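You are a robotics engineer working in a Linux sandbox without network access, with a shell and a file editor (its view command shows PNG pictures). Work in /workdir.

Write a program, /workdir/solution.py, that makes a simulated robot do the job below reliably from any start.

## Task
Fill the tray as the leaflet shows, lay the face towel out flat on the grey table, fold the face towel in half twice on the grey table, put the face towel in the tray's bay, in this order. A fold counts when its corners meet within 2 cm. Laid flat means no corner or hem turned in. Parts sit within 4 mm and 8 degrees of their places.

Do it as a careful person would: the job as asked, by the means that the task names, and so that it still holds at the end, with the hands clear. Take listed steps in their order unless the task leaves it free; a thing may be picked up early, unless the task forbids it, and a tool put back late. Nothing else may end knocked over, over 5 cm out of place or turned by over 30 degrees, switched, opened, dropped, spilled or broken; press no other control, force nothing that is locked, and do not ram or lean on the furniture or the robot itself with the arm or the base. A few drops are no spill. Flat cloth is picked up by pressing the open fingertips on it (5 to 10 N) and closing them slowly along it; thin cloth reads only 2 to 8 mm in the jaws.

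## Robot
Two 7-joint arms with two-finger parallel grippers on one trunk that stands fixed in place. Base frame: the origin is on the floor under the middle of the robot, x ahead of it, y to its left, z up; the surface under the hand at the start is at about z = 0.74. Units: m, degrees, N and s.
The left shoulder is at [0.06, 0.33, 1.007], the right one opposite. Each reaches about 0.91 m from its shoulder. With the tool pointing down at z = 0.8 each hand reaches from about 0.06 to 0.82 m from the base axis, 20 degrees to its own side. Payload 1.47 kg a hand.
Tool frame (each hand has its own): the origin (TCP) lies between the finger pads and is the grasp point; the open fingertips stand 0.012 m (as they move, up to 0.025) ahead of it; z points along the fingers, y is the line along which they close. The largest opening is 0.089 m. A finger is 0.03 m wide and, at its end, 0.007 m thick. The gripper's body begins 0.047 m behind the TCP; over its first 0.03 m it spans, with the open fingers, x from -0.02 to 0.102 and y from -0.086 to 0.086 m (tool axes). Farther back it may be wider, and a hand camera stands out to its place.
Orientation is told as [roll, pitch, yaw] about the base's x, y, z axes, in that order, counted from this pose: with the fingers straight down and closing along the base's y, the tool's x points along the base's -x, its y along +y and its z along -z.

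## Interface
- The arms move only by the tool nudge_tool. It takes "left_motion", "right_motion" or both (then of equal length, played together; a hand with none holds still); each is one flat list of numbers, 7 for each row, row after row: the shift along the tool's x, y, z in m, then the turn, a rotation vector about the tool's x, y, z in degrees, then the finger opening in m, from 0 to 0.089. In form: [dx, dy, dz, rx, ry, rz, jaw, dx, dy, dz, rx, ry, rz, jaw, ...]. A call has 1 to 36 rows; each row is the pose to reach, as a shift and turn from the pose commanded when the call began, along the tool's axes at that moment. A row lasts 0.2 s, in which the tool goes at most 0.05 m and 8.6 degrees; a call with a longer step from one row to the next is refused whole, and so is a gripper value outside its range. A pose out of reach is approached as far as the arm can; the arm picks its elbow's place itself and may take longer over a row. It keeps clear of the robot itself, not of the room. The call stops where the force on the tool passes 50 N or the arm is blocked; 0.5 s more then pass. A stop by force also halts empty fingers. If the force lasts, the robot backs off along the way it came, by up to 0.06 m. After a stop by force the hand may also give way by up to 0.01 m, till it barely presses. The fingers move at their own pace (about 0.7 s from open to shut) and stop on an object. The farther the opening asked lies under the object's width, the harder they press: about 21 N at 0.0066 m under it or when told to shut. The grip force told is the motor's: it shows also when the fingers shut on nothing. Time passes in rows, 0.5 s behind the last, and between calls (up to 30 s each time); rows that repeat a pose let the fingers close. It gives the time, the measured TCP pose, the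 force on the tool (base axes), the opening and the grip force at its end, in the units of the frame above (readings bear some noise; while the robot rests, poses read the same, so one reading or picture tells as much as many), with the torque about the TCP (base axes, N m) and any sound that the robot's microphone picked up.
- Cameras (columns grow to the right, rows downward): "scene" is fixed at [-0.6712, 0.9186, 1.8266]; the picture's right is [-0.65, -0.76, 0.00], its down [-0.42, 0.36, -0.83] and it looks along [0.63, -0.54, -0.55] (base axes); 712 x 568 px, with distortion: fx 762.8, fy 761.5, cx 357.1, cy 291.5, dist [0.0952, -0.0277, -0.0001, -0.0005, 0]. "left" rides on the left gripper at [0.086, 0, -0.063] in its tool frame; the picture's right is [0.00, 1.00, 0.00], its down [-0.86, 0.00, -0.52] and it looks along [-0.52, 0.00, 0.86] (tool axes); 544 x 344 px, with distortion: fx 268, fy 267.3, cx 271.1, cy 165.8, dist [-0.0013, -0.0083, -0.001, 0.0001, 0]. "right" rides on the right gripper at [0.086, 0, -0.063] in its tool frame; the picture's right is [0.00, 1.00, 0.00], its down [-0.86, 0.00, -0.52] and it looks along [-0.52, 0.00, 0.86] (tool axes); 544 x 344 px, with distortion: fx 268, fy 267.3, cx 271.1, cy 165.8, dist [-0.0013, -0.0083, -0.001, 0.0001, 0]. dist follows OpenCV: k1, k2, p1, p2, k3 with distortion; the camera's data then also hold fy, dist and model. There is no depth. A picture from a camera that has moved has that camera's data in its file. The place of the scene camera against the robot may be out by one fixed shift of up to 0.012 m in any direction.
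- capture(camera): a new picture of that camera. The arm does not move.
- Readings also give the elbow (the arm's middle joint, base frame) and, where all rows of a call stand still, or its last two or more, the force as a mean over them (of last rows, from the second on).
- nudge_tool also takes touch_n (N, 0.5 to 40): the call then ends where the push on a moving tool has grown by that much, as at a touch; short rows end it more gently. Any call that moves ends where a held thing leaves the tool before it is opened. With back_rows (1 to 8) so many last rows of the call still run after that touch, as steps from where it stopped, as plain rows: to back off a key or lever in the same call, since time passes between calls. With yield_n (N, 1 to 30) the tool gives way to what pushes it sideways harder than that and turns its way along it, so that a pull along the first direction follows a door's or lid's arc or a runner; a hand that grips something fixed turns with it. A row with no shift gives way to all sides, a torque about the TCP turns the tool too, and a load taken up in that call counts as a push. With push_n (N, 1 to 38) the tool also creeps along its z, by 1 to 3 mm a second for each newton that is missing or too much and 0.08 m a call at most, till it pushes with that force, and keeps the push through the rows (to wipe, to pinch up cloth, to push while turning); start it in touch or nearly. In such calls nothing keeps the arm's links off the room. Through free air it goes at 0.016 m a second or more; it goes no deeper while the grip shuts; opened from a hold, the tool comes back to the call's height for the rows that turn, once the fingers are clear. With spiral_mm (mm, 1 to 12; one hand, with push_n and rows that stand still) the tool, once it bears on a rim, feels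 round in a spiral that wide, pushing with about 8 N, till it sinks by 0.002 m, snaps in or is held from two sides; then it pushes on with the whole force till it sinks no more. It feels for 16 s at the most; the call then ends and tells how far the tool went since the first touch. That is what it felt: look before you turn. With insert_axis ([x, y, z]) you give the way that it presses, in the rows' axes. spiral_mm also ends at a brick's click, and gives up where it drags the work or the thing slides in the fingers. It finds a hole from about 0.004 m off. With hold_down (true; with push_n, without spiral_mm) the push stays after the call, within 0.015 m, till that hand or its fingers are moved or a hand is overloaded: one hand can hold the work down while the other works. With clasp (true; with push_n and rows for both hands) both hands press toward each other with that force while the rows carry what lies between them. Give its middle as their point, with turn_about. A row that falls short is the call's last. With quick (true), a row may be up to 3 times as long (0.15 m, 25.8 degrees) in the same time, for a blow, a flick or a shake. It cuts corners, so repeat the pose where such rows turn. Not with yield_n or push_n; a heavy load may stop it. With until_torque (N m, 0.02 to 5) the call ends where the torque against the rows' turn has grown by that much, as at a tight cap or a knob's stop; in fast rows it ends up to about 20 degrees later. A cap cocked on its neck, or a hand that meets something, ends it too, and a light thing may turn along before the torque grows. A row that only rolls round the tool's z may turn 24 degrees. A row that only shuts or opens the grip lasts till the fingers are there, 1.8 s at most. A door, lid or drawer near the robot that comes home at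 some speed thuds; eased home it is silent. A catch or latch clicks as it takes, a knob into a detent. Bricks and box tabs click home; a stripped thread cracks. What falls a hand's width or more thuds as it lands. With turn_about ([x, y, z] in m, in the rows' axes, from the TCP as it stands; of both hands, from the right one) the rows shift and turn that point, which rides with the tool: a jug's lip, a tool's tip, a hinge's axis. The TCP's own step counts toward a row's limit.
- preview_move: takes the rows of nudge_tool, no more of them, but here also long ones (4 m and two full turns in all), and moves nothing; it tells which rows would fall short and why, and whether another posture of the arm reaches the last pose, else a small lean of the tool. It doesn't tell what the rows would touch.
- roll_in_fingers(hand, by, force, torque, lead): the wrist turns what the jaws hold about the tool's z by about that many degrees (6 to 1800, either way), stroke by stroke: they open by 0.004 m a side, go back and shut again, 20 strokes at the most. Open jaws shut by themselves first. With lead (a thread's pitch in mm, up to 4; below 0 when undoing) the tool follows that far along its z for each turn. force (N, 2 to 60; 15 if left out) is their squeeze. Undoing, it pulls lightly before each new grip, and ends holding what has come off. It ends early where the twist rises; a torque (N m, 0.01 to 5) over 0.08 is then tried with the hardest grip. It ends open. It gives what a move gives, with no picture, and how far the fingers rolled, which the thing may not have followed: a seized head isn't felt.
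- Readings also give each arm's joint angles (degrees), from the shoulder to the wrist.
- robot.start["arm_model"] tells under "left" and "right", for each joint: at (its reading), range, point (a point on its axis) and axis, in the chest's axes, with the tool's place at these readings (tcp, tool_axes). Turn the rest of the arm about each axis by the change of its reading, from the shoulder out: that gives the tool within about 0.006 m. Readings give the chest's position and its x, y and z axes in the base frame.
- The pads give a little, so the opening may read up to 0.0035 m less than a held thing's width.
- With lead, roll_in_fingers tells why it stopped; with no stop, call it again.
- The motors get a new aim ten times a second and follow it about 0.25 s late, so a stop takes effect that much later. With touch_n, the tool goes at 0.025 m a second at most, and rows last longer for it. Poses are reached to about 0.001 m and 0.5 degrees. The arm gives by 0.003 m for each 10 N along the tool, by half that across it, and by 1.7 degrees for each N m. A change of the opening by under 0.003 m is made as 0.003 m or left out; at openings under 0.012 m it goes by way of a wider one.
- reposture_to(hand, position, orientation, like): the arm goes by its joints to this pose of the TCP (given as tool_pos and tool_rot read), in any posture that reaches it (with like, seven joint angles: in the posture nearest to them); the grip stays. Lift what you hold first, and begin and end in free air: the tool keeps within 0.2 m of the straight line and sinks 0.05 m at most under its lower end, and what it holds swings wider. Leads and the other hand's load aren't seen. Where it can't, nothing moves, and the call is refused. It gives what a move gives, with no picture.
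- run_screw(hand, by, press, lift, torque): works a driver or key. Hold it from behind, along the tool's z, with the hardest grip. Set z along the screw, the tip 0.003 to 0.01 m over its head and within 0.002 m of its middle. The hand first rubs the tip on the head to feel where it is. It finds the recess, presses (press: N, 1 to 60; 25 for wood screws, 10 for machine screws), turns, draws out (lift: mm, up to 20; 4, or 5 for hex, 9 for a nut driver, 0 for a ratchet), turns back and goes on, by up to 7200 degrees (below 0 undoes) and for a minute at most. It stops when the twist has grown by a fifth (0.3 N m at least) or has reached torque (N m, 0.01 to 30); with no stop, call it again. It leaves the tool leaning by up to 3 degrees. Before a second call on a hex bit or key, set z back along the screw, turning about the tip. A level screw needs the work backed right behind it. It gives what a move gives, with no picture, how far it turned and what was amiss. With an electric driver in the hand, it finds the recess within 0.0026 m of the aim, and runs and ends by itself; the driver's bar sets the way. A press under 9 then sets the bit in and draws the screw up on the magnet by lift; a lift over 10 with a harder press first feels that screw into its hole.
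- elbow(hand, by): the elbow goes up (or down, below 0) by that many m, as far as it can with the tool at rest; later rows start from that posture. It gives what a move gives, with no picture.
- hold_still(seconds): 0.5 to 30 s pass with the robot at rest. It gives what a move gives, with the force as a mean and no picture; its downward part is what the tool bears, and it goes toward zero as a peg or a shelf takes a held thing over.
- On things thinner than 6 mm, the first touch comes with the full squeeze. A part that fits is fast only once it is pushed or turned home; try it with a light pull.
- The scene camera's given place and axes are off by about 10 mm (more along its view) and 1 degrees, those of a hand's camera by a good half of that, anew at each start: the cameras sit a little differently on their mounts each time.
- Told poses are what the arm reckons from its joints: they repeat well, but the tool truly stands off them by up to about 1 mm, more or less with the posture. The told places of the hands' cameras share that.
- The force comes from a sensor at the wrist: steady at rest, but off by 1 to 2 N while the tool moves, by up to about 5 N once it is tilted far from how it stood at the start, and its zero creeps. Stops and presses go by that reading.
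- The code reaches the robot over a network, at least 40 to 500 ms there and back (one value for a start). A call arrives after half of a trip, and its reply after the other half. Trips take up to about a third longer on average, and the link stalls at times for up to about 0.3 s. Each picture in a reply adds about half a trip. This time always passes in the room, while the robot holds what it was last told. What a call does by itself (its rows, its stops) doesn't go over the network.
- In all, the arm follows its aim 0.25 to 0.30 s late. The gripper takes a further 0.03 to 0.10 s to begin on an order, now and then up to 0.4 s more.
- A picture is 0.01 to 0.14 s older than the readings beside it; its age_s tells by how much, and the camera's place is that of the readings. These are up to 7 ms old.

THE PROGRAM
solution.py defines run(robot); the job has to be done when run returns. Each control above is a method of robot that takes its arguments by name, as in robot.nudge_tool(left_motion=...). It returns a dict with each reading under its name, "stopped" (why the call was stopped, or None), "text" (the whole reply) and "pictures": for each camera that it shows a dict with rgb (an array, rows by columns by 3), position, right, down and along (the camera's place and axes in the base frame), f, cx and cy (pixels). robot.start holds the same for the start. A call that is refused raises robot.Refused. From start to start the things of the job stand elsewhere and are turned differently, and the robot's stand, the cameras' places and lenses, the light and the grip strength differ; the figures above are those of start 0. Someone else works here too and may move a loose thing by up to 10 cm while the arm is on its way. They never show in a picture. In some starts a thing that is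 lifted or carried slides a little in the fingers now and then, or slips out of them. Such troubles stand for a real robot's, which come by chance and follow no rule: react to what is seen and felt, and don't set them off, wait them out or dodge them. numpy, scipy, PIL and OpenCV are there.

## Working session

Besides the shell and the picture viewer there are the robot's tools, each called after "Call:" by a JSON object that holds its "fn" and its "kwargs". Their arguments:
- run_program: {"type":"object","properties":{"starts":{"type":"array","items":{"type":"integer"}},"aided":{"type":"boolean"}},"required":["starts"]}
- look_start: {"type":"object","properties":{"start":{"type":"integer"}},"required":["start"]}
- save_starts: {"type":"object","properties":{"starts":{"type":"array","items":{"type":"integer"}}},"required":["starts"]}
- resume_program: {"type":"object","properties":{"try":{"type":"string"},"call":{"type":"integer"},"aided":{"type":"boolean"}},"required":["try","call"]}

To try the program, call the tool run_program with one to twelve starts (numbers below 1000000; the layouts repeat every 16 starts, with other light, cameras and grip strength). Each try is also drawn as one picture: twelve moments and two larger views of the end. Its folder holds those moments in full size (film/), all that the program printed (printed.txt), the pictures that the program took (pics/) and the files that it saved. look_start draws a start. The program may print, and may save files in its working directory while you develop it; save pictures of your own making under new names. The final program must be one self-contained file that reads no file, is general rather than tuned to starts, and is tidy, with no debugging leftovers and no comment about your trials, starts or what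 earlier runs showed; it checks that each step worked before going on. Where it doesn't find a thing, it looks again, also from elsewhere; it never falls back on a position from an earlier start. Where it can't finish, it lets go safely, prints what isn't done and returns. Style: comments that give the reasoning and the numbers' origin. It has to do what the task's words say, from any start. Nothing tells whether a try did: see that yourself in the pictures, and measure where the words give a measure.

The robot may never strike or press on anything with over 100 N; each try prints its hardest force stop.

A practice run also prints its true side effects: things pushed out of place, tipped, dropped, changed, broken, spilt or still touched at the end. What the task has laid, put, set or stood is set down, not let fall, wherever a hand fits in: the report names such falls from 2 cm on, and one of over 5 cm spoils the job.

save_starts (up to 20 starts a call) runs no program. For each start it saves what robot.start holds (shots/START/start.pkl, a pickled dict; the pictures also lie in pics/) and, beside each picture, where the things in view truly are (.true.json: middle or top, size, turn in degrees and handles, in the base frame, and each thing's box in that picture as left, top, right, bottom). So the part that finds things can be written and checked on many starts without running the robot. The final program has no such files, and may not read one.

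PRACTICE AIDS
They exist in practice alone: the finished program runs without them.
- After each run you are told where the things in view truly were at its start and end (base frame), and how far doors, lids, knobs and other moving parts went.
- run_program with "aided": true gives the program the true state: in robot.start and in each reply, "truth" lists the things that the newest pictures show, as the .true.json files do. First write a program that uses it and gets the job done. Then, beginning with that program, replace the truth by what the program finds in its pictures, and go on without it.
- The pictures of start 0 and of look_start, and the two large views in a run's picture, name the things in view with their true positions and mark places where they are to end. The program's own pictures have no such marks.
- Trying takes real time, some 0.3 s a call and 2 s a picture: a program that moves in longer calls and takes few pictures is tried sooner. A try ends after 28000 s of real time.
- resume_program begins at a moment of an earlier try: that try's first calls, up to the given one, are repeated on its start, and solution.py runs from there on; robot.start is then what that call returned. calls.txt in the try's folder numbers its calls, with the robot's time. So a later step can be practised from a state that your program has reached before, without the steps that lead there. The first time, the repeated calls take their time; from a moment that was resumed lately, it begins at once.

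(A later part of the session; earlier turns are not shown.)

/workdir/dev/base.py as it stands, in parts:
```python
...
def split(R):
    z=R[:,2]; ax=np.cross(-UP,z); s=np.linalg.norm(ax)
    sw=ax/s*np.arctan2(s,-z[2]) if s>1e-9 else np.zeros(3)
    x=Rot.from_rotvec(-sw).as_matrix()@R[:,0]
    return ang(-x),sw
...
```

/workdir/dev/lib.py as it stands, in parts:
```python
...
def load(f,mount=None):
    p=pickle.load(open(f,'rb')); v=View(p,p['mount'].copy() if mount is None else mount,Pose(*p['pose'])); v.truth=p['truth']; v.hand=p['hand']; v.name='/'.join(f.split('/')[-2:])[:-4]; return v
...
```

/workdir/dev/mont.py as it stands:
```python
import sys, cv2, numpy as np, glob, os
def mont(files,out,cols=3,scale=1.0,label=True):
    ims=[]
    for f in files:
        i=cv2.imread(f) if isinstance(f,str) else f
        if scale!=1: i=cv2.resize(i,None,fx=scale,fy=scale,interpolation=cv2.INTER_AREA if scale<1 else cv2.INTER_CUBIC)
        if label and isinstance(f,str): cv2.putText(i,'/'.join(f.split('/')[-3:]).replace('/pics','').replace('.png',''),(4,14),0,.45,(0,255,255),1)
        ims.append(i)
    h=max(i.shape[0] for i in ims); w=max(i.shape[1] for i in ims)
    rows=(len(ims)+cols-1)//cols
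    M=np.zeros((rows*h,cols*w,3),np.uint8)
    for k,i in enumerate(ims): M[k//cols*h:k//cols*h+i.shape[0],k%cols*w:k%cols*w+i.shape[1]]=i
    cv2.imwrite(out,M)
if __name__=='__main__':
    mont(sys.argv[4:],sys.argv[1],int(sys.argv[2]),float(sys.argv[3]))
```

```bash
cd /workdir; cat src/60_fill.py; ls runs | tail -14; ls runs/029_start135 | grep -v pkl; grep -h "UNWIND\|unwound\|REFUSED" runs/029*/log.txt | cut -c1-200 | head -40
```

```text
# ---------------------------------------------------------------------------------------
# Filling the tray. The parts stand on the right, so the right hand does it.
# ---------------------------------------------------------------------------------------

class Filler:
    HAND = "right"
    LOOSE = 0.016                             # the jaws pass a part with 8 mm to each side
    ROOMY = 0.015                             # more room round the hand than this gains nothing

    def __init__(self, room):
        self.room, self.arms = room, room.arms

    def seat(self, part):
        """Where a part's foot belongs, and how deep that lies under the rim round it."""
        if part is SOAP:
            return self.room.feet[DISH] + UP * DISH_FLOOR, DISH.height - DISH_FLOOR
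        return self.room.tray.world([POCKET_U, part.pocket, TRAY_FLOOR]), BLOCK_TOP - TRAY_FLOOR

    def ease(self, hold, but=()):
        """Scores a hold that is come to from above, in metres of room; -1 is out of reach."""
        if not (twist_ok(self.HAND, hold) and in_reach(self.HAND, hold)
                and in_reach(self.HAND, raised(hold, 0.11))):
            return -1.0
        loose = opened(hold, hold.jaw + self.LOOSE)
        gap = min(self.room.gap(*hand_balls(raised(loose, h)), but) for h in (0, 0.02, 0.05, 0.1))
        return min(gap, self.ROOMY) - 2e-5 * abs(wrist_twist(self.HAND, hold) - 180)

    def best_hold(self, part, foot, tilt):
        """The score and pose of the best hold on a part that stands at foot, with the fingers
        tilted about their closing line. Parts are round, so the yaw is free."""
        in_place = foot[2] > TABLE and self.room.tray.local(foot)[0] > BLOCK_U
        but = (part, DISH, self.room.tray) if in_place else (part,)
        yaws = bearing(foot - SHOULDER[self.HAND]) + np.arange(50, 311, 10)
        holds = [Pose(foot + UP * part.grip, facing(y, tilt, y), 2 * part.radius) for y in yaws]
        return best_of((self.ease(hold, but), hold) for hold in holds)

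    def best_spare(self, part, tilt, under, twists):
        """The score and pose for setting a part down on free table beside the tray. under is
        the point, in the tool's axes, that is to meet the table."""
        options = []
        for spot in self.room.tray.world(plan_grid((-0.04, -0.32), (0.2, -0.19), 0.06, 0.0)).reshape(-1, 3):
            free = self.room.gap(spot[None] + UP * 0.02, np.array([0.05]))
            for yaw in bearing(spot - SHOULDER[self.HAND]) + np.array(twists):
                axes = facing(yaw, tilt, yaw)
                hold = Pose(spot - axes @ under, axes, 2 * part.radius)
                options.append((min(self.ease(hold), free), hold))
        return best_of(options)

    def plan(self, part):
        """The least tilt at which the hand has reach and room at both ends of the move."""
        best = (-0.5, None)
        for tilt in (0, -8, 8, -16, 16, -24, 24, -32, 32, -40, -48):
            if best[0] < self.ROOMY - 2e-4 * abs(tilt):
                ends = [self.best_hold(part, foot, tilt)[0] for foot in (self.room.feet[part], self.seat(part)[0])]
                best = best_of([best, (min(ends) - 2e-4 * abs(tilt), tilt)])
        log('plan', part.name, rnd(best[0], 4), best[1])  #DEV
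        if best[1] is None:
            raise Unfinished(f"the {part.name} or its place is out of reach")
        return best[1]

    def take(self, hold, top):
        """Comes down on a part whose top is at that height and grips it. Tells if that worked."""
        hand, loose = self.HAND, opened(hold, hold.jaw + self.LOOSE)
        self.arms.go({hand: at_least(loose, top + 0.015)})
        if self.arms.go({hand: loose}, step=0.005, touch_n=5.0) and self.arms.grip(hand, hold.jaw):
            return True
        log('grip failed', self.arms.width(hand))  #DEV
        self.arms.release(hand, loose.jaw)
        return False

    def let_go(self, hold):
        self.arms.release(self.HAND, hold.jaw + 0.012)
        self.arms.go({self.HAND: at_least(self.arms.pose(self.HAND), OVER_ALL)}, step=0.025)

    def set_down(self, part, goal, load):
        """Carries the held part to a pose over bare table and lowers it till it touches."""
        hand = self.HAND
        self.room.carry(hand, goal, load, part.radius)
        if self.arms.holds(hand, goal.jaw):
            here = self.arms.pose(hand)
            down = here._replace(tip=at_height(here.tip, goal.tip[2] - 0.006))
            self.arms.go({hand: down}, step=0.003, touch_n=3.0)
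        self.let_go(goal)

    def pick(self, part):
        """One attempt to take a standing part. Gives the tilt of the hold, or None."""
        hand, room = self.HAND, self.room
        tilt, planned = self.plan(part), dict(room.feet)
        hold = self.best_hold(part, planned[part], tilt)[1]
        room.travel({hand: at_least(opened(hold, hold.jaw + self.LOOSE), OVER_ALL)})
        view = self.arms.look(hand)
        room.spot_parts([view])
        foot, share = fit_top(view, part, room.feet[part])
        devpart(self.arms, 'seen', part, foot, share, 'yaw', round(yaw_and_swing(hold.axes)[0]))  #DEV
        if share < 0.6:
            del room.feet[part]
        elif all(span(room.feet[p] - planned.get(p, UP)) < 0.008 for p in room.feet):   # none moved
            if self.take(hold._replace(tip=foot + UP * part.grip), foot[2] + part.height):
                del room.feet[part]
                return tilt
        return None

    def stand_up(self, part, middle, cap):
        """Takes a fallen bottle aslant from its cap's end and turns it upright about the jaws'
        closing line. The 90 degrees are shared out so that the camera clears the table both
        times. Where the arm cannot come from that end, it only lays the bottle more handily."""
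        rest = self.room.surface(middle)
        foot = middle - heading(cap) * part.body / 2
        ways = [(0, -55, 35, (100, 140, 180, 220, 260)), (180, 30, -60, (150, 180, 210))]
        ways += [(flip, tilt, tilt, twists) for tilt in (0, -25, 20)
                 for flip, twists in ((0, (180,)), (180, (50, 310)))]
        options = []
        for flip, tilt, then, twists in ways:
            corner = 0.002 + 0.015 * abs(np.sin(np.radians(tilt)))   # of the 30 mm wide finger
            hold = Pose(rest + UP * corner, facing(cap + flip, tilt, cap + flip), 2 * part.radius)
            under = ((foot if then != tilt else rest) - hold.tip) @ hold.axes
            score, goal = self.best_spare(part, then, under, twists)
            options.append((min(score, self.ease(hold)) - 0.008 * (then == tilt), hold, goal))
        score, hold, goal = best_of(options)
        log('stand up', rnd(score, 4), rnd(hold.tip), rnd(hold.axes[:, 2], 2), rnd(goal.tip), rnd(goal.axes[:, 2], 2))  #DEV
        if score < -0.5:
            raise Unfinished(f"the {part.name} has fallen out of reach")
        self.room.travel({self.HAND: at_least(opened(hold, hold.jaw + self.LOOSE), OVER_ALL)})
        if self.take(hold, middle[2] + part.radius + 0.01):
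            axis = foot + np.outer([part.radius / 2, part.height - part.radius / 2], heading(cap))
            self.set_down(part, goal, (axis - hold.tip) @ hold.axes)

    def insert(self, hold, depth):
        """Lowers the held part into its place. Tells whether it went past the rim."""
        hand = self.HAND

        def lower():
            here = self.arms.pose(hand)
            self.arms.go({hand: here._replace(tip=at_height(here.tip, hold.tip[2] - 0.003))},
                         step=0.002, touch_n=4.0)
            log('touch', rnd((self.arms.pose(hand).tip - hold.tip) * 1e3, 1))  #DEV
            return self.arms.pose(hand).tip[2] - hold.tip[2] < 0.45 * depth

        self.arms.go({hand: raised(hold, depth + 0.008)}, step=0.025)
        if lower() or lower():                # brushing the rim also ends the first descent
            return True
        here = self.arms.pose(hand)
        self.arms.play({hand: [here] * 4}, push_n=6.0, spiral_mm=4.0,
                       insert_axis=[float(v) for v in -here.axes[2]])
        log('spiral', rnd((self.arms.pose(hand).tip - hold.tip) * 1e3, 1))  #DEV
        return self.arms.pose(hand).tip[2] - hold.tip[2] < 0.45 * depth

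    def place(self, part, tilt):
        """One attempt to set the held part in. Whatever happens, the hand ends empty."""
        hand, room = self.HAND, self.room
        hold = self.best_hold(part, self.seat(part)[0], tilt)[1]
        up = hold.axes[2]                     # the part's axis, in the tool's axes
        load = np.outer(np.array([part.radius, part.height]) - part.grip, up)
        there = room.carry(hand, raised(hold, 0.04), load, part.radius)
        if not self.arms.holds(hand, hold.jaw):
            log('LOST', part.name, (truth() or {}).get(TN[part.name]))  #DEV
            return self.let_go(hold)
        view = self.arms.look(hand)
        steady = there and room.track_tray(view)
        if steady and part is SOAP:
            room.feet[DISH] = fit_top(view, DISH, room.feet[DISH])[0]
        devpart(self.arms, 'in hand', part, self.arms.pose(hand).tip - UP * part.grip, 0, 'yaw', round(yaw_and_swing(hold.axes)[0]))  #DEV
        seat, depth = self.seat(part)
        hold = hold._replace(tip=seat + UP * part.grip)
        if steady and self.insert(hold, depth):
            self.let_go(hold)
            foot, share = fit_top(self.arms.look(hand), part, seat)
            devpart(self.arms, 'placed', part, foot, share, 'vs seat', rnd((foot - seat) * 1e3, 1))  #DEV
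            if self.is_seated(part, foot, share):
                room.feet[part] = seat
                room.seated.add(part)
        else:
            # It has slid in the fingers, or the tray has been moved: start afresh.
            log('PUT BACK', part.name, there, steady)  #DEV
            self.set_down(part, self.best_spare(part, tilt, -up * part.grip, (90, 135, 180, 225, 270))[1], load)
            room.refind_tray(hand)

    def is_seated(self, part, foot, share):
        """A part on the rim would show 8 mm too high, which reads as 4 mm or more aside."""
        return share > 0.6 and span(foot - self.seat(part)[0]) < 0.0035

    def fill(self, part):
        room, last = self.room, None
        for _ in range(14):                   # a fall costs up to three rounds
            lying = None if part in room.feet else room.search(part, last)
            if lying:
                self.stand_up(part, *lying)
            elif part in room.feet and self.is_seated(part, room.feet[part], 1.0):
                room.seated.add(part)
            elif (tilt := self.pick(part)) is not None:
                self.place(part, tilt)
            if part in room.seated:
                return
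            last = at_height(self.arms.pose(self.HAND).tip, TABLE)
        raise Unfinished(f"the {part.name} could not be set into its place")

    def run(self):
        for part in PARTS:
            self.fill(part)

027_start15
028_start15
029_start111
029_start124
029_start135
029_start145
029_start15
029_start163
029_start180
029_start28
029_start46
029_start50
029_start70
029_start89
calls.txt
film
film.png
joints.txt
log.txt
look01.png
look02.png
look03.png
look04.png
look05.png
look06.png
look07.png
look08.png
look09.png
look10.png
look11.png
pics
printed.txt
solution.py
vertices.txt
[8 17s] UNWIND left [160.5, -46.5, -118.0, 88.7, -14.2, 52.5, -61.1]
[10 24s]   unwound left [33.4, -19.2, 0.6, 122.3, 0.1, 77.0, -0.1]
[137 311s] UNWIND left [122.2, 30.1, -125.3, 142.6, 49.2, 31.3, -35.3]
[139 317s]   unwound left [0.0, -19.0, -1.5, 122.1, -0.7, 77.2, 0.7]
[209 495s] UNWIND left [-121.9, -44.2, 102.0, 111.5, 47.9, 66.6, 49.3]
[211 500s]   unwound left [-6.5, -19.2, -0.2, 121.0, 0.0, 78.2, 0.2]
[229 541s] UNWIND left [-130.7, -77.9, 90.4, 52.0, -109.6, -94.3, 175.5]
[231 548s]   unwound left [20.9, -19.3, 1.2, 120.8, 0.3, 78.4, 0.0]
[78 193s] UNWIND left [120.9, 65.0, -116.7, 142.6, 78.7, 63.9, -51.9]
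[80 198s]   unwound left [19.8, -19.1, -0.6, 122.2, -0.3, 77.1, 0.2]
[81 200s] UNWIND right [-134.3, 74.0, 137.0, 146.9, -63.3, 79.3, 48.7]
[83 205s]   unwound right [-24.1, -19.2, -0.4, 122.4, -0.2, 76.9, 0.4]
[164 397s] UNWIND left [-133.2, -60.1, 174.1, 38.7, 176.4, -77.8, -142.9]
[166 404s]   unwound left [36.7, -19.3, 5.2, 120.7, 1.7, 78.6, -1.5]
[15 41s] UNWIND right [119.7, -48.3, -102.2, 107.0, -19.5, 56.0, -71.7]
[17 47s]   unwound right [16.7, -19.5, -2.7, 122.6, -1.0, 76.6, 0.7]
[174 464s] UNWIND right [-152.8, 59.9, 141.7, 149.0, -50.2, 61.3, 38.5]
[176 470s]   unwound right [-23.6, -19.3, -0.8, 122.5, -0.3, 76.7, 0.4]
[183 484s] UNWIND left [-128.4, -57.7, 110.7, 77.8, 52.0, 85.4, 75.7]
[185 490s]   unwound left [15.4, -19.2, -4.1, 120.6, -1.2, 78.6, 1.1]
[205 554s] UNWIND right [-129.2, -64.5, 131.2, 49.1, 47.3, 67.6, 8.6]
[207 561s]   unwound right [31.0, -19.4, -0.4, 120.8, 0.0, 78.4, 0.1]
[239 658s] UNWIND right [-152.6, 59.8, 141.9, 148.8, -50.0, 61.7, 38.4]
[241 664s]   unwound right [-24.1, -19.4, -0.6, 122.6, 0.0, 76.8, -0.1]
[19 51s] UNWIND right [122.7, -12.0, -105.3, 147.6, -56.9, 7.8, 43.4]
[21 56s]   unwound right [26.8, -19.4, -0.5, 122.7, -0.3, 76.6, 0.1]
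[88 227s] UNWIND right [-136.9, 72.1, 137.5, 147.0, -61.5, 76.9, 47.2]
[90 233s]   unwound right [-24.2, -19.2, -0.3, 122.3, -0.1, 77.0, 0.3]
[149 364s] UNWIND left [-134.0, 41.0, 141.3, 150.5, -39.6, 43.4, 29.5]
[151 369s]   unwound left [2.2, -19.2, 2.0, 122.3, 0.8, 76.8, -0.6]
[228 563s] UNWIND right [-142.7, 66.8, 138.3, 147.7, -57.5, 70.4, 44.0]
[229 565s] REFUSED reposture_to it found no way there; nothing moved
[229 565s]   unwound right [-125.8, 45.5, 124.9, 119.9, -35.8, 90.3, 33.7]
[236 578s] UNWIND right [-127.1, -58.5, 145.6, 51.5, 36.1, 71.1, -2.8]
[238 586s]   unwound right [36.1, -19.3, 2.1, 120.7, 0.8, 78.5, -0.7]
[21 53s] UNWIND left [124.8, 28.0, -123.8, 140.8, 47.0, 29.9, -33.7]
[23 59s]   unwound left [1.0, -19.2, 0.6, 122.4, 0.3, 76.9, -0.3]
[82 216s] UNWIND right [-154.1, 59.0, 142.9, 148.8, -48.8, 60.9, 37.2]
[84 222s]   unwound right [-23.7, -19.2, -0.8, 122.3, -0.2, 76.9, -0.1]
[248 635s] UNWIND right [-141.0, 67.9, 138.1, 147.4, -58.7, 72.0, 45.3]
```

```bash
cd /workdir; cut -c1-170 runs/029_start135/log.txt | grep -v "^\[.*calib" | tail -50; cat runs/029_start135/printed.txt | tail -5
```

```text
[68 185s] CYCLE 0 [3, 2, 1, 0] {'side': 0, 'ex': 0.055, 'at3': 0.65}
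[72 201s]   pinch left touch 0.0029 end 0.0041 w 0.0071 corner0 [-2.0, 14.0, 17.0]
[75 208s]   pinch right touch 0.0031 end 0.0032 w 0.0048 corner3 [-1.0, -13.0, -0.0]
[76 214s]   end1 R [-30, 8, 5] L [-32, 4, 24]
[84 228s] LOOK 4 share 0.51 ('open', 0.52, 'sides', [0.29, 0.008, 0.292, 0.019])
[84 228s] FOLD1 R [-4, 7, 17] L [-5, 4, 4]
[88 242s]   pinch left touch 0.0066 end 0.0048 w 0.0085 corner2 [38.0, -22.0, -2.0]
[89 249s]   end2 L2 [-5, 3, 4] L3 [-3, -12, 18] L4 [-11, -50, 37] max 53
[98 263s] LOOK 5 share 0.27 ('open', 0.27, 'sides', [0.017, 0.007, 0.026, 0.011])
[98 263s] FOLD2 L2 [-5, 3, 4] L3 [0, -11, 12] L4 [-3, -13, 22] max 16
[102 273s]   pinch left touch 0.0081 end 0.0126 w 0.0119 corner2 [30.0, 101.0, 9.0]
[104 283s]   hang L2 [9, 6, -1] L3 [17, 13, 20] L4 [29, 3, 46] max 29
[114 299s] LOOK 6 share 0.27 ('open', 0.25, 'sides', [0.015, 0.014, 0.024, 0.022])
[114 299s] STOW L2 [-6, 12, 1] L3 [-11, 3, 11] L4 [-2, -15, 18] max 28
[118 317s]   ridge [0.0]
[145 361s] LOOK 7 share 0.24 ('open', 0.25, 'sides', [0.015, 0.011, 0.023, 0.019])
[145 361s] pair -0.41 {'left': ([0.465, -0.118, 0.778], -146), 'right': ([0.542, -0.229, 0.761], 242)}
[145 361s] trail 0.15 [0.434, -0.219, 0.765] 122
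[149 376s]   pinch left touch 0.0179 end 0.0179 w 0.0099 corner2 [110.0, 19.0, -1.0]
[159 403s] LOOK 8 share 0.39 ('open', 0.4, 'sides', [0.055, 0.22, 0.13, 0.247])
[159 403s] pair 0.87 {'left': ([0.537, 0.312, 0.759], -181), 'right': ([0.624, 0.075, 0.747], 239)}
[163 416s]   pinch left touch 0.0047 end 0.0054 w 0.0031 corner0 [-10.0, 1.0, 8.0]
[166 428s]   pinch right touch 0.0055 end 0.0044 w 0.0041 corner2 [3.0, 5.0, -0.0]
[169 445s]   stretched 0.419 [0.2, -2.2, -0.3] [-0.4, 2.2, -1.1] [0.0031, 0.0041] corner0 [-0.0, 10.0, 5.0]
[174 464s] UNWIND right [-152.8, 59.9, 141.7, 149.0, -50.2, 61.3, 38.5]
[176 470s]   unwound right [-23.6, -19.3, -0.8, 122.5, -0.3, 76.7, 0.4]
[182 477s] LOOK 9 share 0.52 ('open', 0.53, 'sides', [0.288, 0.267, 0.253, 0.281])
[182 477s] pair 0.88 {'left': ([0.627, 0.217, 0.747], -88), 'right': ([0.481, 0.037, 0.761], 175)}
[183 484s] UNWIND left [-128.4, -57.7, 110.7, 77.8, 52.0, 85.4, 75.7]
[185 490s]   unwound left [15.4, -19.2, -4.1, 120.6, -1.2, 78.6, 1.1]
[189 501s]   pinch left touch 0.0032 end 0.0031 w 0.0044 corner3 [1.0, 1.0, 8.0]
[192 512s]   pinch right touch 0.0114 end 0.0122 w 0.0044 corner2 [-10.0, 0.0, 9.0]
[194 523s]   stretched 0.275 [0.1, -1.7, -0.3] [-1.0, 1.9, -0.7] [0.0041, 0.0041] corner3 [-0.0, 4.0, 8.0]
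[204 547s] LOOK 10 share 1.00 ('open', 0.99, 'sides', [0.296, 0.299, 0.286, 0.287])
[204 547s] pair 1.77 {'left': ([0.721, 0.336, 0.746], -46), 'right': ([0.703, 0.08, 0.747], 185)}
[205 554s] UNWIND right [-129.2, -64.5, 131.2, 49.1, 47.3, 67.6, 8.6]
[207 561s]   unwound right [31.0, -19.4, -0.4, 120.8, 0.0, 78.4, 0.1]
[211 571s]   pinch left touch 0.0041 end 0.0033 w 0.0024 corner0 [-1.0, 1.0, 6.0]
[214 578s]   pinch right touch 0.0074 end 0.0068 w 0.0027 corner1 [8.0, -0.0, 5.0]
[216 586s]   stretched 0.265 [0.1, -1.6, 0.1] [-1.5, 1.4, -0.3] [0.0024, 0.0024] corner0 [-1.0, 3.0, 5.0]
[226 610s] LOOK 11 share 1.00 ('open', 0.99, 'sides', [0.297, 0.28, 0.29, 0.297])
[226 610s] pair 1.92 {'left': ([0.688, 0.272, 0.746], -48), 'right': ([0.672, 0.018, 0.747], 203)}
[230 628s]   pinch left touch 0.0032 end 0.0031 w 0.0054 corner3 [0.0, 2.0, 6.0]
[233 639s]   pinch right touch 0.0044 end 0.0039 w 0.0048 corner2 [10.0, 3.0, 1.0]
[235 648s]   stretched 0.291 [0.2, -2.0, 0.2] [-1.4, 1.9, -1.3] [0.0024, 0.0017] corner3 [-0.0, 4.0, 6.0]
[236 650s] STOP stopped in row 6 (right hand): the held thing left the tool; the commanded pose is now the measured one
[236 650s]   GIVE UP [0.002, 0.0]
[239 658s] UNWIND right [-152.6, 59.8, 141.9, 148.8, -50.0, 61.7, 38.4]
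[241 664s]   unwound right [-24.1, -19.4, -0.6, 122.6, 0.0, 76.8, -0.1]
[246 682s] UNFINISHED time cap
```

View /workdir/runs/029_start135/film.png

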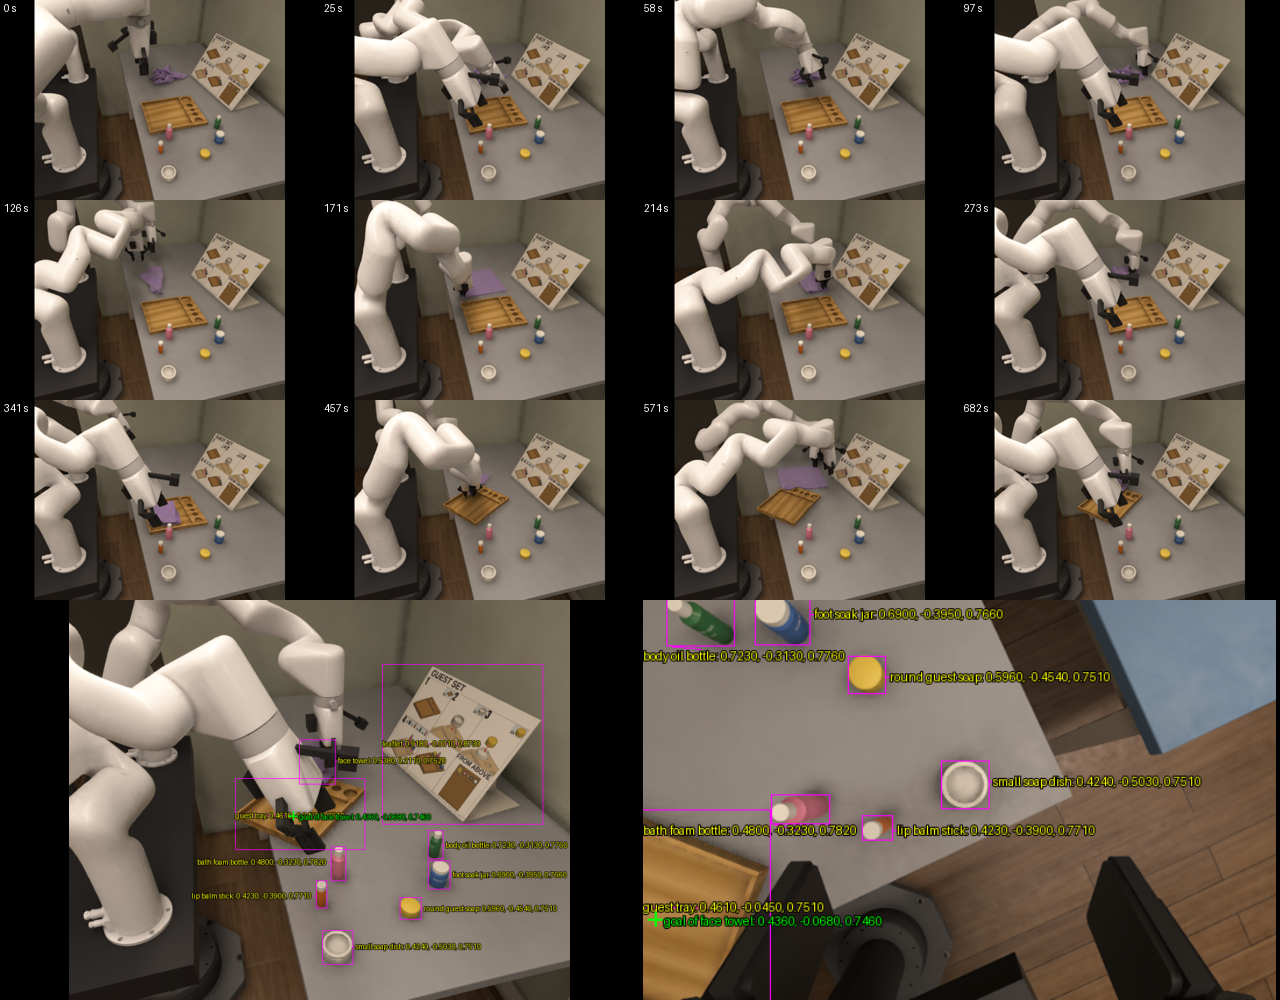

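```bash
cd /workdir; python3 - <<'E'
import pickle,glob
for f in sorted(glob.glob('runs/029_start135/p*_left.pkl')):
    n=int(f.split('/p')[-1][:3])
    if n in (68,84,98,114):
        p=pickle.load(open(f,'rb')); print(n,p['truth']['face towel']); 
print([k for k in p['truth']]); print(p['truth']['guest tray'])
E
cat runs/029_start135/printed.txt | head; cat dev/sum1.sh; cat dev/looks.py
```

```text
68 {'name': 'face towel', 'centre': [0.54, 0.163, 0.743], 'corners': [[0.38, 0.299, 0.748], [0.399, 0.015, 0.743], [0.695, 0.022, 0.745], [0.67, 0.318, 0.744]], 'top_z': 0.748, 'own_corners': [[0.38, 0.299, 0.748], [0.67, 0.318, 0.744], [0.695, 0.022, 0.745], [0.399, 0.015, 0.743]], 'lies_open': 0.99}
84 {'name': 'face towel', 'centre': [0.633, 0.166, 0.747], 'corners': [[0.546, 0.306, 0.75], [0.576, 0.011, 0.755], [0.717, 0.024, 0.744], [0.689, 0.315, 0.744]], 'top_z': 0.762, 'own_corners': [[0.684, 0.319, 0.748], [0.689, 0.315, 0.744], [0.717, 0.024, 0.744], [0.713, 0.031, 0.761]], 'lies_open': 0.52}
98 {'name': 'face towel', 'centre': [0.624, 0.258, 0.753], 'corners': [[0.543, 0.327, 0.746], [0.558, 0.178, 0.764], [0.705, 0.193, 0.751], [0.687, 0.338, 0.743]], 'top_z': 0.781, 'own_corners': [[0.682, 0.341, 0.747], [0.687, 0.338, 0.743], [0.684, 0.325, 0.765], [0.687, 0.327, 0.755]], 'lies_open': 0.27}
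114 {'name': 'face towel', 'centre': [0.494, -0.173, 0.762], 'corners': [[0.419, -0.233, 0.764], [0.562, -0.249, 0.75], [0.567, -0.114, 0.775], [0.436, -0.09, 0.769]], 'top_z': 0.792, 'own_corners': [[0.562, -0.249, 0.75], [0.549, -0.254, 0.749], [0.534, -0.251, 0.767], [0.553, -0.243, 0.76]], 'lies_open': 0.25}
['small soap dish', 'bath foam bottle', 'lip balm stick', 'body oil bottle', 'foot soak jar', 'round guest soap', 'face towel', 'grey table', "tray's bay", 'guest tray', 'leaflet']
{'name': 'guest tray', 'centre': [0.545, -0.166, 0.751], 'size': [0.236, 0.29, 0.022], 'yaw': -90.0, 'tilt': 0, 'foot_top_z': [0.74, 0.762]}
for d in runs/$1_start*; do echo "$d $(grep -o 'LOOK [0-9]* share [0-9.]*\|^.*] trail\|stretched [0-9.]*\|GIVE UP\|UNFINISHED.*\|] flat\|LOW ELBOW\|REFUSED' $d/log.txt | sed 's/LOOK [0-9]* share //; s/.*] trail/T/; s/stretched /S/' | uniq | tr '\n' ' ') $(tail -1 $d/log.txt | cut -d']' -f1)"; done
import sys,glob,cv2,re
sys.path.insert(0,'/workdir/dev')
from mont import mont
fs=[f for a in sys.argv[3:] for f in sorted(glob.glob('runs/'+a+'/look*.png') if '/' not in a else glob.glob('runs/'+a+'.png'))]
mont([cv2.imread(f) for f in fs],'tmp/m.png',int(sys.argv[1]),float(sys.argv[2]))
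```

```bash
cd /workdir; for s in 89 111 124; do echo == $s; grep -v "calib\|UNWIND\|unwound" runs/029_start$s/log.txt | cut -c1-150 | head -64; done
```

```text
== 89
[20 54s] tray [0.545, -0.166, -0.009] edge 0.3505860414133728 leaflet [0.795, -0.018, 16.0] {'soap dish': [0.433, -0.368, 0.74], 'soap': [0.809, -0.40
[35 82s] LOOK 1 share 0.37 ('open', 0.38, 'sides', [0.084, 0.111, 0.247, 0.211])
[35 82s] pair -0.19 {'left': ([0.67, 0.302, 0.752], -186), 'right': ([0.546, 0.208, 0.751], -106)}
[35 82s] trail 0.44 [0.67, 0.302, 0.752] -186
[39 97s]   pinch left touch 0.0057 end 0.0066 w 0.0038 corner3 [4.0, -2.0, 3.0]
[49 119s] LOOK 2 share 0.42 ('open', 0.47, 'sides', [0.257, 0.175, 0.117, 0.277])
[49 119s] pair 0.36 {'left': ([0.606, 0.264, 0.765], -217), 'right': ([0.548, 0.026, 0.752], 197)}
[53 137s]   pinch left touch 0.0077 end 0.0089 w 0.0084 corner0 [9.0, -22.0, 8.0]
[56 143s]   pinch right touch 0.0037 end 0.0033 w 0.0032 corner3 [-2.0, -2.0, 9.0]
[58 152s]   stretched 0.271 [0.4, -2.5, -0.2] [-0.2, 2.6, -0.3] [0.0063, 0.0032] corner2 [-32.0, 6.0, -20.0]
[67 174s] LOOK 3 share 0.81 ('open', 0.81, 'sides', [0.21, 0.282, 0.208, 0.29])
[67 174s] pair 0.95 {'left': ([0.44, 0.343, 0.753], 64), 'right': ([0.446, 0.093, 0.742], 142)}
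[71 191s]   pinch left touch 0.0071 end 0.0078 w 0.0049 corner2 [-21.0, 17.0, -5.0]
[74 202s]   pinch right touch 0.0035 end 0.0033 w 0.0059 corner3 [-3.0, -1.0, 10.0]
[76 211s]   stretched 0.291 [-0.2, -2.3, -0.1] [-0.3, 2.5, -0.3] [0.0049, 0.0059] corner2 [-21.0, -13.0, -38.0]
[85 232s] LOOK 4 share 0.91 ('open', 0.92, 'sides', [0.253, 0.294, 0.217, 0.282])
[85 232s] pair 0.95 {'left': ([0.651, 0.399, 0.746], -32), 'right': ([0.515, 0.105, 0.791], -175)}
[89 251s]   pinch left touch 0.0029 end 0.0029 w 0.0056 corner1 [1.0, 0.0, 2.0]
[92 259s]   pinch right touch 0.0070 end 0.0035 w 0.0000 corner3 [-57.0, -67.0, 8.0]
[92 259s]   GIVE UP [0.0056, 0.0]
[100 275s] LOOK 5 share 0.88 ('open', 0.88, 'sides', [0.255, 0.282, 0.212, 0.274])
[100 275s] pair 1.05 {'left': ([0.458, 0.314, 0.755], 52), 'right': ([0.47, 0.072, 0.746], 152)}
[100 275s] trail 1.39 [0.47, 0.072, 0.746] 152
[104 286s]   pinch left touch 0.0028 end 0.0026 w 0.0046 corner3 [-3.0, -2.0, 11.0]
[114 309s] LOOK 6 share 0.73 ('open', 0.73, 'sides', [0.171, 0.246, 0.238, 0.186])
[114 309s] pair 0.95 {'left': ([0.472, 0.283, 0.748], 74), 'right': ([0.545, 0.025, 0.748], 179)}
[118 326s]   pinch left touch 0.0032 end 0.0028 w 0.0063 corner2 [39.0, -102.0, 0.0]
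[121 337s]   pinch right touch 0.0037 end 0.0031 w 0.0056 corner3 [-2.0, -2.0, 7.0]
[123 348s]   stretched 0.329 [0.2, -3.0, -0.2] [-0.1, 2.9, -0.1] [0.0046, 0.0056] corner2 [-18.0, -69.0, -65.0]
[138 377s] LOOK 7 share 0.80 ('open', 0.81, 'sides', [0.26, 0.289, 0.151, 0.257])
[138 377s] pair 1.00 {'left': ([0.57, 0.439, 0.749], -24), 'right': ([0.64, 0.196, 0.736], 199)}
[142 396s]   pinch left touch 0.0030 end 0.0026 w 0.0053 corner1 [1.0, 1.0, 4.0]
[145 406s]   pinch right touch 0.0084 end 0.0076 w 0.0046 corner0 [4.0, -4.0, -7.0]
[147 415s]   stretched 0.268 [0.1, -2.6, -0.2] [-0.3, 2.7, 0.0] [0.0053, 0.0024] corner1 [1.0, -1.0, 5.0]
[159 446s] LOOK 8 share 1.00 ('open', 1.0, 'sides', [0.289, 0.29, 0.295, 0.295])
[159 446s] pair 1.50 {'left': ([0.417, 0.288, 0.748], 38), 'right': ([0.394, 0.037, 0.736], 131)}
[163 460s]   pinch left touch 0.0032 end 0.0028 w 0.0046 corner1 [-2.0, 1.0, 11.0]
[166 471s]   pinch right touch 0.0038 end 0.0036 w 0.0038 corner0 [-4.0, 4.0, 2.0]
[168 479s]   stretched 0.279 [0.0, -0.4, -0.3] [0.0, 0.2, -0.1] [0.0046, 0.0032] corner1 [-2.0, 2.0, 11.0]
[180 508s] LOOK 9 share 1.00 ('open', 1.0, 'sides', [0.294, 0.286, 0.293, 0.296])
[180 508s] pair 1.59 {'left': ([0.674, 0.328, 0.75], -42), 'right': ([0.686, 0.072, 0.747], 210)}
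[184 526s]   pinch left touch 0.0028 end 0.0028 w 0.0038 corner2 [1.0, -0.0, 6.0]
[187 537s]   pinch right touch 0.0070 end 0.0060 w 0.0035 corner3 [2.0, 0.0, -2.0]
[189 546s]   stretched 0.287 [0.2, -2.0, -0.3] [-0.1, 2.2, 0.0] [0.0035, 0.0035] corner2 [-0.0, 2.0, 7.0]
[198 568s] LOOK 10 share 0.92 ('open', 0.92, 'sides', [0.264, 0.295, 0.236, 0.29])
[198 568s] pair 1.84 {'left': ([0.434, 0.284, 0.749], 44), 'right': ([0.423, 0.033, 0.748], 125)}
[202 586s]   pinch left touch 0.0031 end 0.0030 w 0.0038 corner2 [-0.0, -1.0, 2.0]
[205 593s]   pinch right touch 0.0036 end 0.0029 w 0.0046 corner3 [-3.0, 0.0, 12.0]
[207 601s]   stretched 0.281 [0.2, -1.8, -0.4] [0.0, 2.1, 0.0] [0.0038, 0.0046] corner2 [0.0, -1.0, 2.0]
[216 621s] LOOK 11 share 0.92 ('open', 0.92, 'sides', [0.264, 0.296, 0.234, 0.289])
[216 621s] pair 1.65 {'left': ([0.435, 0.289, 0.745], 43), 'right': ([0.427, 0.04, 0.75], 126)}
[220 634s]   pinch left touch 0.0030 end 0.0030 w 0.0028 corner2 [-0.0, -1.0, 7.0]
[223 641s]   pinch right touch 0.0032 end 0.0030 w 0.0046 corner3 [-2.0, -1.0, 8.0]
[225 649s]   stretched 0.271 [-0.5, -2.1, -0.1] [-0.1, 2.4, 0.1] [0.0028, 0.0046] corner2 [-0.0, 1.0, 7.0]
[228 661s] UNFINISHED time cap
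== 111
[23 59s] tray [0.545, -0.066, 0.003] edge 0.3505664464311721 leaflet [0.818, 0.118, -11.0] {'soap dish': [0.477, -0.232, 0.74], 'soap': [0.54, -0.308,
[35 74s] LOOK 1 share 0.40 ('open', 0.42, 'sides', [0.082, 0.116, 0.266, 0.257])
[35 74s] pair 0.49 {'left': ([0.632, 0.4, 0.747], -165), 'right': ([0.512, 0.276, 0.749], -99)}
[35 74s] trail 1.17 [0.713, 0.218, 0.748] 210
[39 88s]   pinch left touch 0.0037 end 0.0033 w 0.0036 corner2 [4.0, 2.0, 3.0]
[49 109s] LOOK 2 share 0.48 ('open', 0.49, 'sides', [0.08, 0.232, 0.289, 0.291])
[49 109s] pair 1.77 {'left': ([0.402, 0.325, 0.748], 75), 'right': ([0.536, 0.131, 0.747], 209)}
[53 121s]   pinch left touch 0.0032 end 0.0031 w 0.0044 corner1 [-1.0, 1.0, 6.0]
[56 132s]   pinch right touch 0.0036 end 0.0034 w 0.0036 corner2 [-1.0, -2.0, 12.0]
[58 142s]   stretched 0.275 [0.3, -2.4, -0.6] [0.4, 2.3, -0.2] [0.004, 0.0032] corner1 [-1.0, 2.0, 7.0]
[68 162s]   quad [0.297, 0.295, 0.3, 0.296] stray 0.0045 share 1.000
[68 162s] LOOK 3 share 1.00 ('open', 0.99, 'sides', [0.297, 0.295, 0.286, 0.292])
[68 162s] CYCLE 0 [2, 3, 0, 1] {'depth1': 0.032, 'side': 0}
[72 173s]   pinch left touch 0.0035 end 0.0029 w 0.0044 corner1 [-1.0, 11.0, 4.0]
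[75 179s]   pinch right touch 0.0035 end 0.0035 w 0.0044 corner2 [-1.0, -1.0, 10.0]
[76 185s]   end1 R [-32, 20, 17] L [-35, 2, 15]
[84 197s] LOOK 4 share 0.52 ('open', 0.51, 'sides', [0.295, 0.021, 0.286, 0.016])
[84 197s] FOLD1 R [6, 14, 4] L [-11, 5, 17]
[88 205s]   pinch left touch 0.0062 end 0.0066 w 0.0076 corner3 [27.0, -9.0, -4.0]
[89 211s]   end2 L2 [-11, 4, 16] L3 [-3, -29, 22] L4 [-16, -54, 22] max 58
[98 221s] LOOK 5 share 0.28 ('open', 0.28, 'sides', [0.037, 0.018, 0.028, 0.017])
[98 221s] FOLD2 L2 [-10, 4, 15] L3 [-1, -22, 15] L4 [-8, -21, 30] max 27
[102 230s]   pinch left touch 0.0083 end 0.0115 w 0.0104 corner3 [55.0, 102.0, 20.0]
[104 238s]   hang L2 [15, 22, -4] L3 [25, 9, 39] L4 [49, 19, 47] max 52
[114 253s] LOOK 6 share 0.27 ('open', 0.25, 'sides', [0.029, 0.02, 0.012, 0.016])
[114 253s] STOW L2 [-18, 6, 4] L3 [-9, 9, 10] L4 [-11, 7, 26] max 19
[118 265s]   ridge [0.0044]
[128 286s] LOOK 7 share 0.68 ('open', 0.68, 'sides', [0.209, 0.198, 0.237, 0.064])
[128 286s] pair 0.94 {'left': ([0.525, 0.426, 0.748], -189), 'right': ([0.444, 0.194, 0.762], 104)}
[128 286s] trail 1.30 [0.525, 0.426, 0.748] -189
[132 295s]   pinch left touch 0.0033 end 0.0029 w 0.0044 corner1 [0.0, 1.0, 6.0]
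[145 323s] LOOK 8 share 0.64 ('open', 0.65, 'sides', [0.123, 0.283, 0.28, 0.127])
[145 323s] pair 0.93 {'left': ([0.546, 0.458, 0.747], -190), 'right': ([0.545, 0.125, 0.757], 182)}
[149 336s]   pinch left touch 0.0031 end 0.0034 w 0.0032 corner3 [-1.0, 2.0, 4.0]
[152 347s]   pinch right touch 0.0036 end 0.0028 w 0.0036 corner1 [-1.0, -2.0, 21.0]
[154 357s]   stretched 0.401 [-0.2, -2.5, -0.4] [0.3, 2.4, -0.2] [0.0028, 0.0032] corner3 [1.0, 2.0, 3.0]
[170 385s] LOOK 9 share 0.54 ('open', 0.55, 'sides', [0.289, 0.296, 0.26, 0.259])
[170 385s] pair 1.02 {'left': ([0.617, 0.336, 0.745], 264), 'right': ([0.421, 0.184, 0.753], 162)}
[174 400s]   pinch left touch 0.0032 end 0.0032 w 0.0036 corner0 [0.0, 1.0, 7.0]
[177 406s]   pinch right touch 0.0036 end 0.0039 w 0.0040 corner1 [10.0, -4.0, 2.0]
[179 416s]   stretched 0.279 [0.0, -0.4, -0.6] [-0.2, 0.5, -0.4] [0.0032, 0.0036] corner0 [-0.0, 7.0, 7.0]
[189 438s]   quad [0.298, 0.292, 0.3, 0.296] stray 0.0068 share 0.997
[189 438s] LOOK 10 share 1.00 ('open', 1.0, 'sides', [0.296, 0.291, 0.293, 0.297])
[189 438s] pair 1.84 {'left': ([0.469, 0.443, 0.747], -139), 'right': ([0.443, 0.193, 0.749], 123)}
[193 454s]   pinch left touch 0.0033 end 0.0033 w 0.0036 corner0 [0.0, 1.0, 2.0]
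[196 461s]   pinch right touch 0.0033 end 0.0030 w 0.0040 corner1 [-1.0, -1.0, 12.0]
[198 470s]   stretched 0.299 [0.1, -2.5, -0.9] [0.3, 2.3, -0.3] [0.0028, 0.0028] corner0 [0.0, 1.0, 2.0]
[208 490s]   quad [0.297, 0.297, 0.299, 0.3] stray 0.0045 share 1.008
[208 490s] LOOK 11 share 1.01 ('open', 1.0, 'sides', [0.296, 0.296, 0.296, 0.297])
[208 490s] CYCLE 1 [1, 2, 3, 0] {'M': 1, 'jaw1': 0.065, 'oblique': 0.6, 'side': 3, 'ex': 0.03}
[216 512s]   ridge [0.0072, 0.0076]
[217 516s]   hang R [-22, 2, 1] L [-14, 3, -3]
[220 526s] STOP stopped in row 8 (left hand): the arm was blocked (arm near the robot's body); the commanded pose is now the measured one
[221 527s] STOP stopped in row 1 (left hand): the arm was blocked (arm near the robot's body); the commanded pose is now the measured one
[228 539s] LOOK 12 share 0.51 ('open', 0.49, 'sides', [0.011, 0.298, 0.011, 0.296])
[228 539s] FOLD1 R [-10, -3, -3] L [-5, -1, -10]
[229 541s] TEXT left hand out of reach, approached as far as the arm can: row 6 (row 6: joint 6, 7 at its end (1 is at the shoulder); short by 0.007 m
[235 557s]   pinch left touch 0.0059 end 0.0046 w 0.0100 corner1 [15.0, -4.0, -1.0]
[236 563s]   end2 L2 [5, 0, 11] L3 [-1, -27, 33] L4 [-4, -47, 18] max 47
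[245 574s] LOOK 13 share 0.27 ('open', 0.27, 'sides', [0.012, 0.034, 0.016, 0.012])
[245 574s] FOLD2 L2 [5, 0, 11] L3 [0, -10, 16] L4 [-9, -18, 27] max 22
[249 585s]   pinch left touch 0.0085 end 0.0120 w 0.0108 corner1 [90.0, 57.0, 18.0]
[251 594s]   hang L2 [20, 13, 7] L3 [39, 8, 34] L4 [52, -10, 44] max 52
[261 608s] LOOK 14 share 0.28 ('open', 0.27, 'sides', [0.016, 0.03, 0.019, 0.013])
== 124
[20 48s] tray [0.445, -0.267, -0.121] edge 0.2531197625636347 leaflet [0.692, -0.086, 8.0] {'soap dish': [0.449, -0.49, 0.74], 'soap': [0.62, -0.424, 
[26 57s] LOOK 1 share 0.37 ('open', 0.38, 'sides', [0.108, 0.114, 0.255, 0.197])
[26 57s] pair 0.64 {'left': ([0.566, 0.128, 0.747], -188), 'right': ([0.608, -0.026, 0.761], 232)}
[26 57s] trail 1.15 [0.566, 0.128, 0.747] -188
[30 66s]   pinch left touch 0.0034 end 0.0031 w 0.0043 corner3 [3.0, 1.0, 7.0]
[40 85s] LOOK 2 share 0.34 ('open', 0.35, 'sides', [0.267, 0.053, 0.077, 0.276])
[40 85s] pair 0.58 {'left': ([0.452, 0.185, 0.75], -180), 'right': ([0.448, -0.074, 0.751], 176)}
[44 95s]   pinch left touch 0.0036 end 0.0043 w 0.0040 corner1 [1.0, 1.0, 2.0]
[47 105s]   pinch right touch 0.0035 end 0.0030 w 0.0043 corner3 [-1.0, -1.0, 7.0]
[50 121s]   stretched 0.419 [0.1, -2.3, 0.0] [-0.1, 2.5, -0.4] [0.0033, 0.004] corner1 [-0.0, 1.0, 2.0]
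[65 144s] LOOK 3 share 0.30 ('open', 0.32, 'sides', [0.215, 0.18, 0.185, 0.217])
[65 144s] pair 0.00 {'left': ([0.365, 0.258, 0.754], 68), 'right': ([0.369, -0.03, 0.765], 112)}
[69 159s]   pinch left touch 0.0061 end 0.0069 w 0.0076 corner1 [33.0, 40.0, 7.0]
[72 169s]   pinch right touch 0.0061 end 0.0071 w 0.0089 corner3 [23.0, -25.0, 23.0]
[74 178s]   stretched 0.338 [-0.2, -2.2, -0.1] [-0.4, 2.7, -0.4] [0.0069, 0.0083] corner1 [-5.0, 32.0, -40.0]
[95 214s] LOOK 4 share 0.40 ('open', 0.41, 'sides', [0.237, 0.221, 0.194, 0.206])
[95 214s] pair 0.71 {'left': ([0.46, 0.101, 0.75], -88), 'right': ([0.37, -0.071, 0.748], 175)}
[95 214s] trail 0.80 [0.46, 0.101, 0.75] -268
[99 229s]   pinch left touch 0.0031 end 0.0031 w 0.0040 corner0 [1.0, -3.0, 2.0]
[109 248s] LOOK 5 share 0.34 ('open', 0.36, 'sides', [0.28, 0.277, 0.055, 0.091])
[109 248s] pair 0.00 {'left': ([0.437, 0.191, 0.763], -179), 'right': ([0.446, -0.072, 0.754], 194)}
[113 262s]   pinch left touch 0.0083 end 0.0086 w 0.0053 corner2 [-6.0, 25.0, -6.0]
[116 273s]   pinch right touch 0.0035 end 0.0047 w 0.0043 corner0 [0.0, -1.0, 11.0]
[117 277s] STOP stopped in row 16 (left hand): the held thing left the tool; the commanded pose is now the measured one
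[117 277s]   GIVE UP [0.0, 0.0043]
[130 304s] LOOK 6 share 0.48 ('open', 0.5, 'sides', [0.211, 0.266, 0.272, 0.257])
[130 304s] pair 0.92 {'left': ([0.506, 0.14, 0.745], -77), 'right': ([0.434, -0.074, 0.752], 184)}
[134 315s]   pinch left touch 0.0031 end 0.0031 w 0.0043 corner1 [2.0, -3.0, 7.0]
[137 326s]   pinch right touch 0.0037 end 0.0053 w 0.0050 corner0 [1.0, 0.0, 11.0]
[139 335s]   stretched 0.259 [-0.1, -1.9, -0.1] [-0.1, 2.0, -0.6] [0.0043, 0.0043] corner1 [1.0, -1.0, 8.0]
[148 354s]   quad [0.295, 0.296, 0.301, 0.297] stray 0.0053 share 1.000
[148 354s] LOOK 7 share 1.00 ('open', 1.0, 'sides', [0.288, 0.283, 0.296, 0.297])
[148 354s] CYCLE 0 [0, 3, 2, 1] {'M': 1, 'jaw1': 0.065, 'oblique': 0.6, 'side': 3, 'ex': 0.03}
[153 368s]   ridge [0.005, 0.0056]
[154 372s]   hang R [-38, 5, -9] L [-20, -5, 0]
[163 394s] LOOK 8 share 0.52 ('open', 0.51, 'sides', [0.018, 0.29, 0.011, 0.295])
[163 394s] FOLD1 R [-8, -3, -16] L [-4, -8, -7]
[164 397s] TEXT left hand out of reach, approached as far as the arm can: row 8 (row 8: joint 3, 5 at its end (1 is at the shoulder); short by 0.008 m
[165 398s] TEXT left hand out of reach, approached as far as the arm can: row 5 (row 5: joint 3, 5 at its end (1 is at the shoulder); short by 0.024 m
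[170 412s]   pinch left touch 0.0056 end 0.0050 w 0.0116 corner0 [16.0, -4.0, -2.0]
[171 418s]   end2 L2 [4, 9, 8] L3 [-6, -9, 32] L4 [-9, -34, 17] max 44
[180 428s] LOOK 9 share 0.27 ('open', 0.27, 'sides', [0.02, 0.029, 0.013, 0.009])
[180 428s] FOLD2 L2 [4, 9, 8] L3 [-1, 4, 13] L4 [-11, -8, 26] max 22
[184 438s]   pinch left touch 0.0105 end 0.0064 w 0.0050 corner0 [102.0, 64.0, 24.0]
[186 446s]   hang L2 [29, 2, 9] L3 [-62, 7, -29] L4 [-46, 1, -31] max 91
[196 460s] LOOK 10 share 0.26 ('open', 0.25, 'sides', [0.016, 0.037, 0.018, 0.055])
[196 460s] STOW L2 [0, 18, -2] L3 [-51, -2, -9] L4 [-36, -6, -9] max 54
[200 470s]   ridge [0.004]
[210 491s] LOOK 11 share 0.35 ('open', 0.36, 'sides', [0.036, 0.099, 0.051, 0.1])
[210 491s] pair 0.84 {'left': ([0.384, 0.128, 0.747], -173), 'right': ([0.465, -0.051, 0.756], 214)}
[210 491s] trail 1.22 [0.384, 0.128, 0.747] -173
[214 504s]   pinch left touch 0.0037 end 0.0041 w 0.0036 corner2 [1.0, 1.0, 5.0]
[224 523s] LOOK 12 share 0.31 ('open', 0.32, 'sides', [0.091, 0.052, 0.281, 0.285])
[224 523s] pair -0.00 {'left': ([0.44, 0.2, 0.76], 27), 'right': ([0.451, -0.065, 0.756], 173)}
[228 535s]   pinch left touch 0.0095 end 0.0095 w 0.0000 corner1 [12.0, -10.0, 6.0]
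[228 535s]   GIVE UP [0.0, 0.0488]
[236 547s] LOOK 13 share 0.30 ('open', 0.32, 'sides', [0.091, 0.051, 0.28, 0.285])
[236 547s] pair 0.01 {'left': ([0.485, 0.195, 0.756], -216), 'right': ([0.446, -0.076, 0.758], 175)}
[240 557s]   pinch left touch 0.0047 end 0.0068 w 0.0043 corner1 [-24.0, -18.0, 14.0]
[243 568s]   pinch right touch 0.0043 end 0.0059 w 0.0063 corner2 [4.0, 1.0, 6.0]
[244 573s] TEXT right hand out of reach, approached as far as the arm can: row 21 (row 21: joint 6, 7 at its end (1 is at the shoulder); short by 0.00
[245 574s] TEXT right hand out of reach, approached as far as the arm can: row 4 (row 4: joint 6, 7 at its end (1 is at the shoulder); short by 0.003 
[245 574s]   stretched 0.273 [-0.3, 0.4, -0.1] [0.4, -0.1, -0.7] [0.004, 0.0026] corner3 [-11.0, -30.0, -10.0]
[246 575s] TEXT right hand out of reach, approached as far as the arm can: row 1 (row 1: joint 6, 7 at its end (1 is at the shoulder); short by 0.017 
```

```bash
cd /workdir; python3 dev/looks.py 6 0.62 029_start89 029_start135
```

```text
(no output)
```

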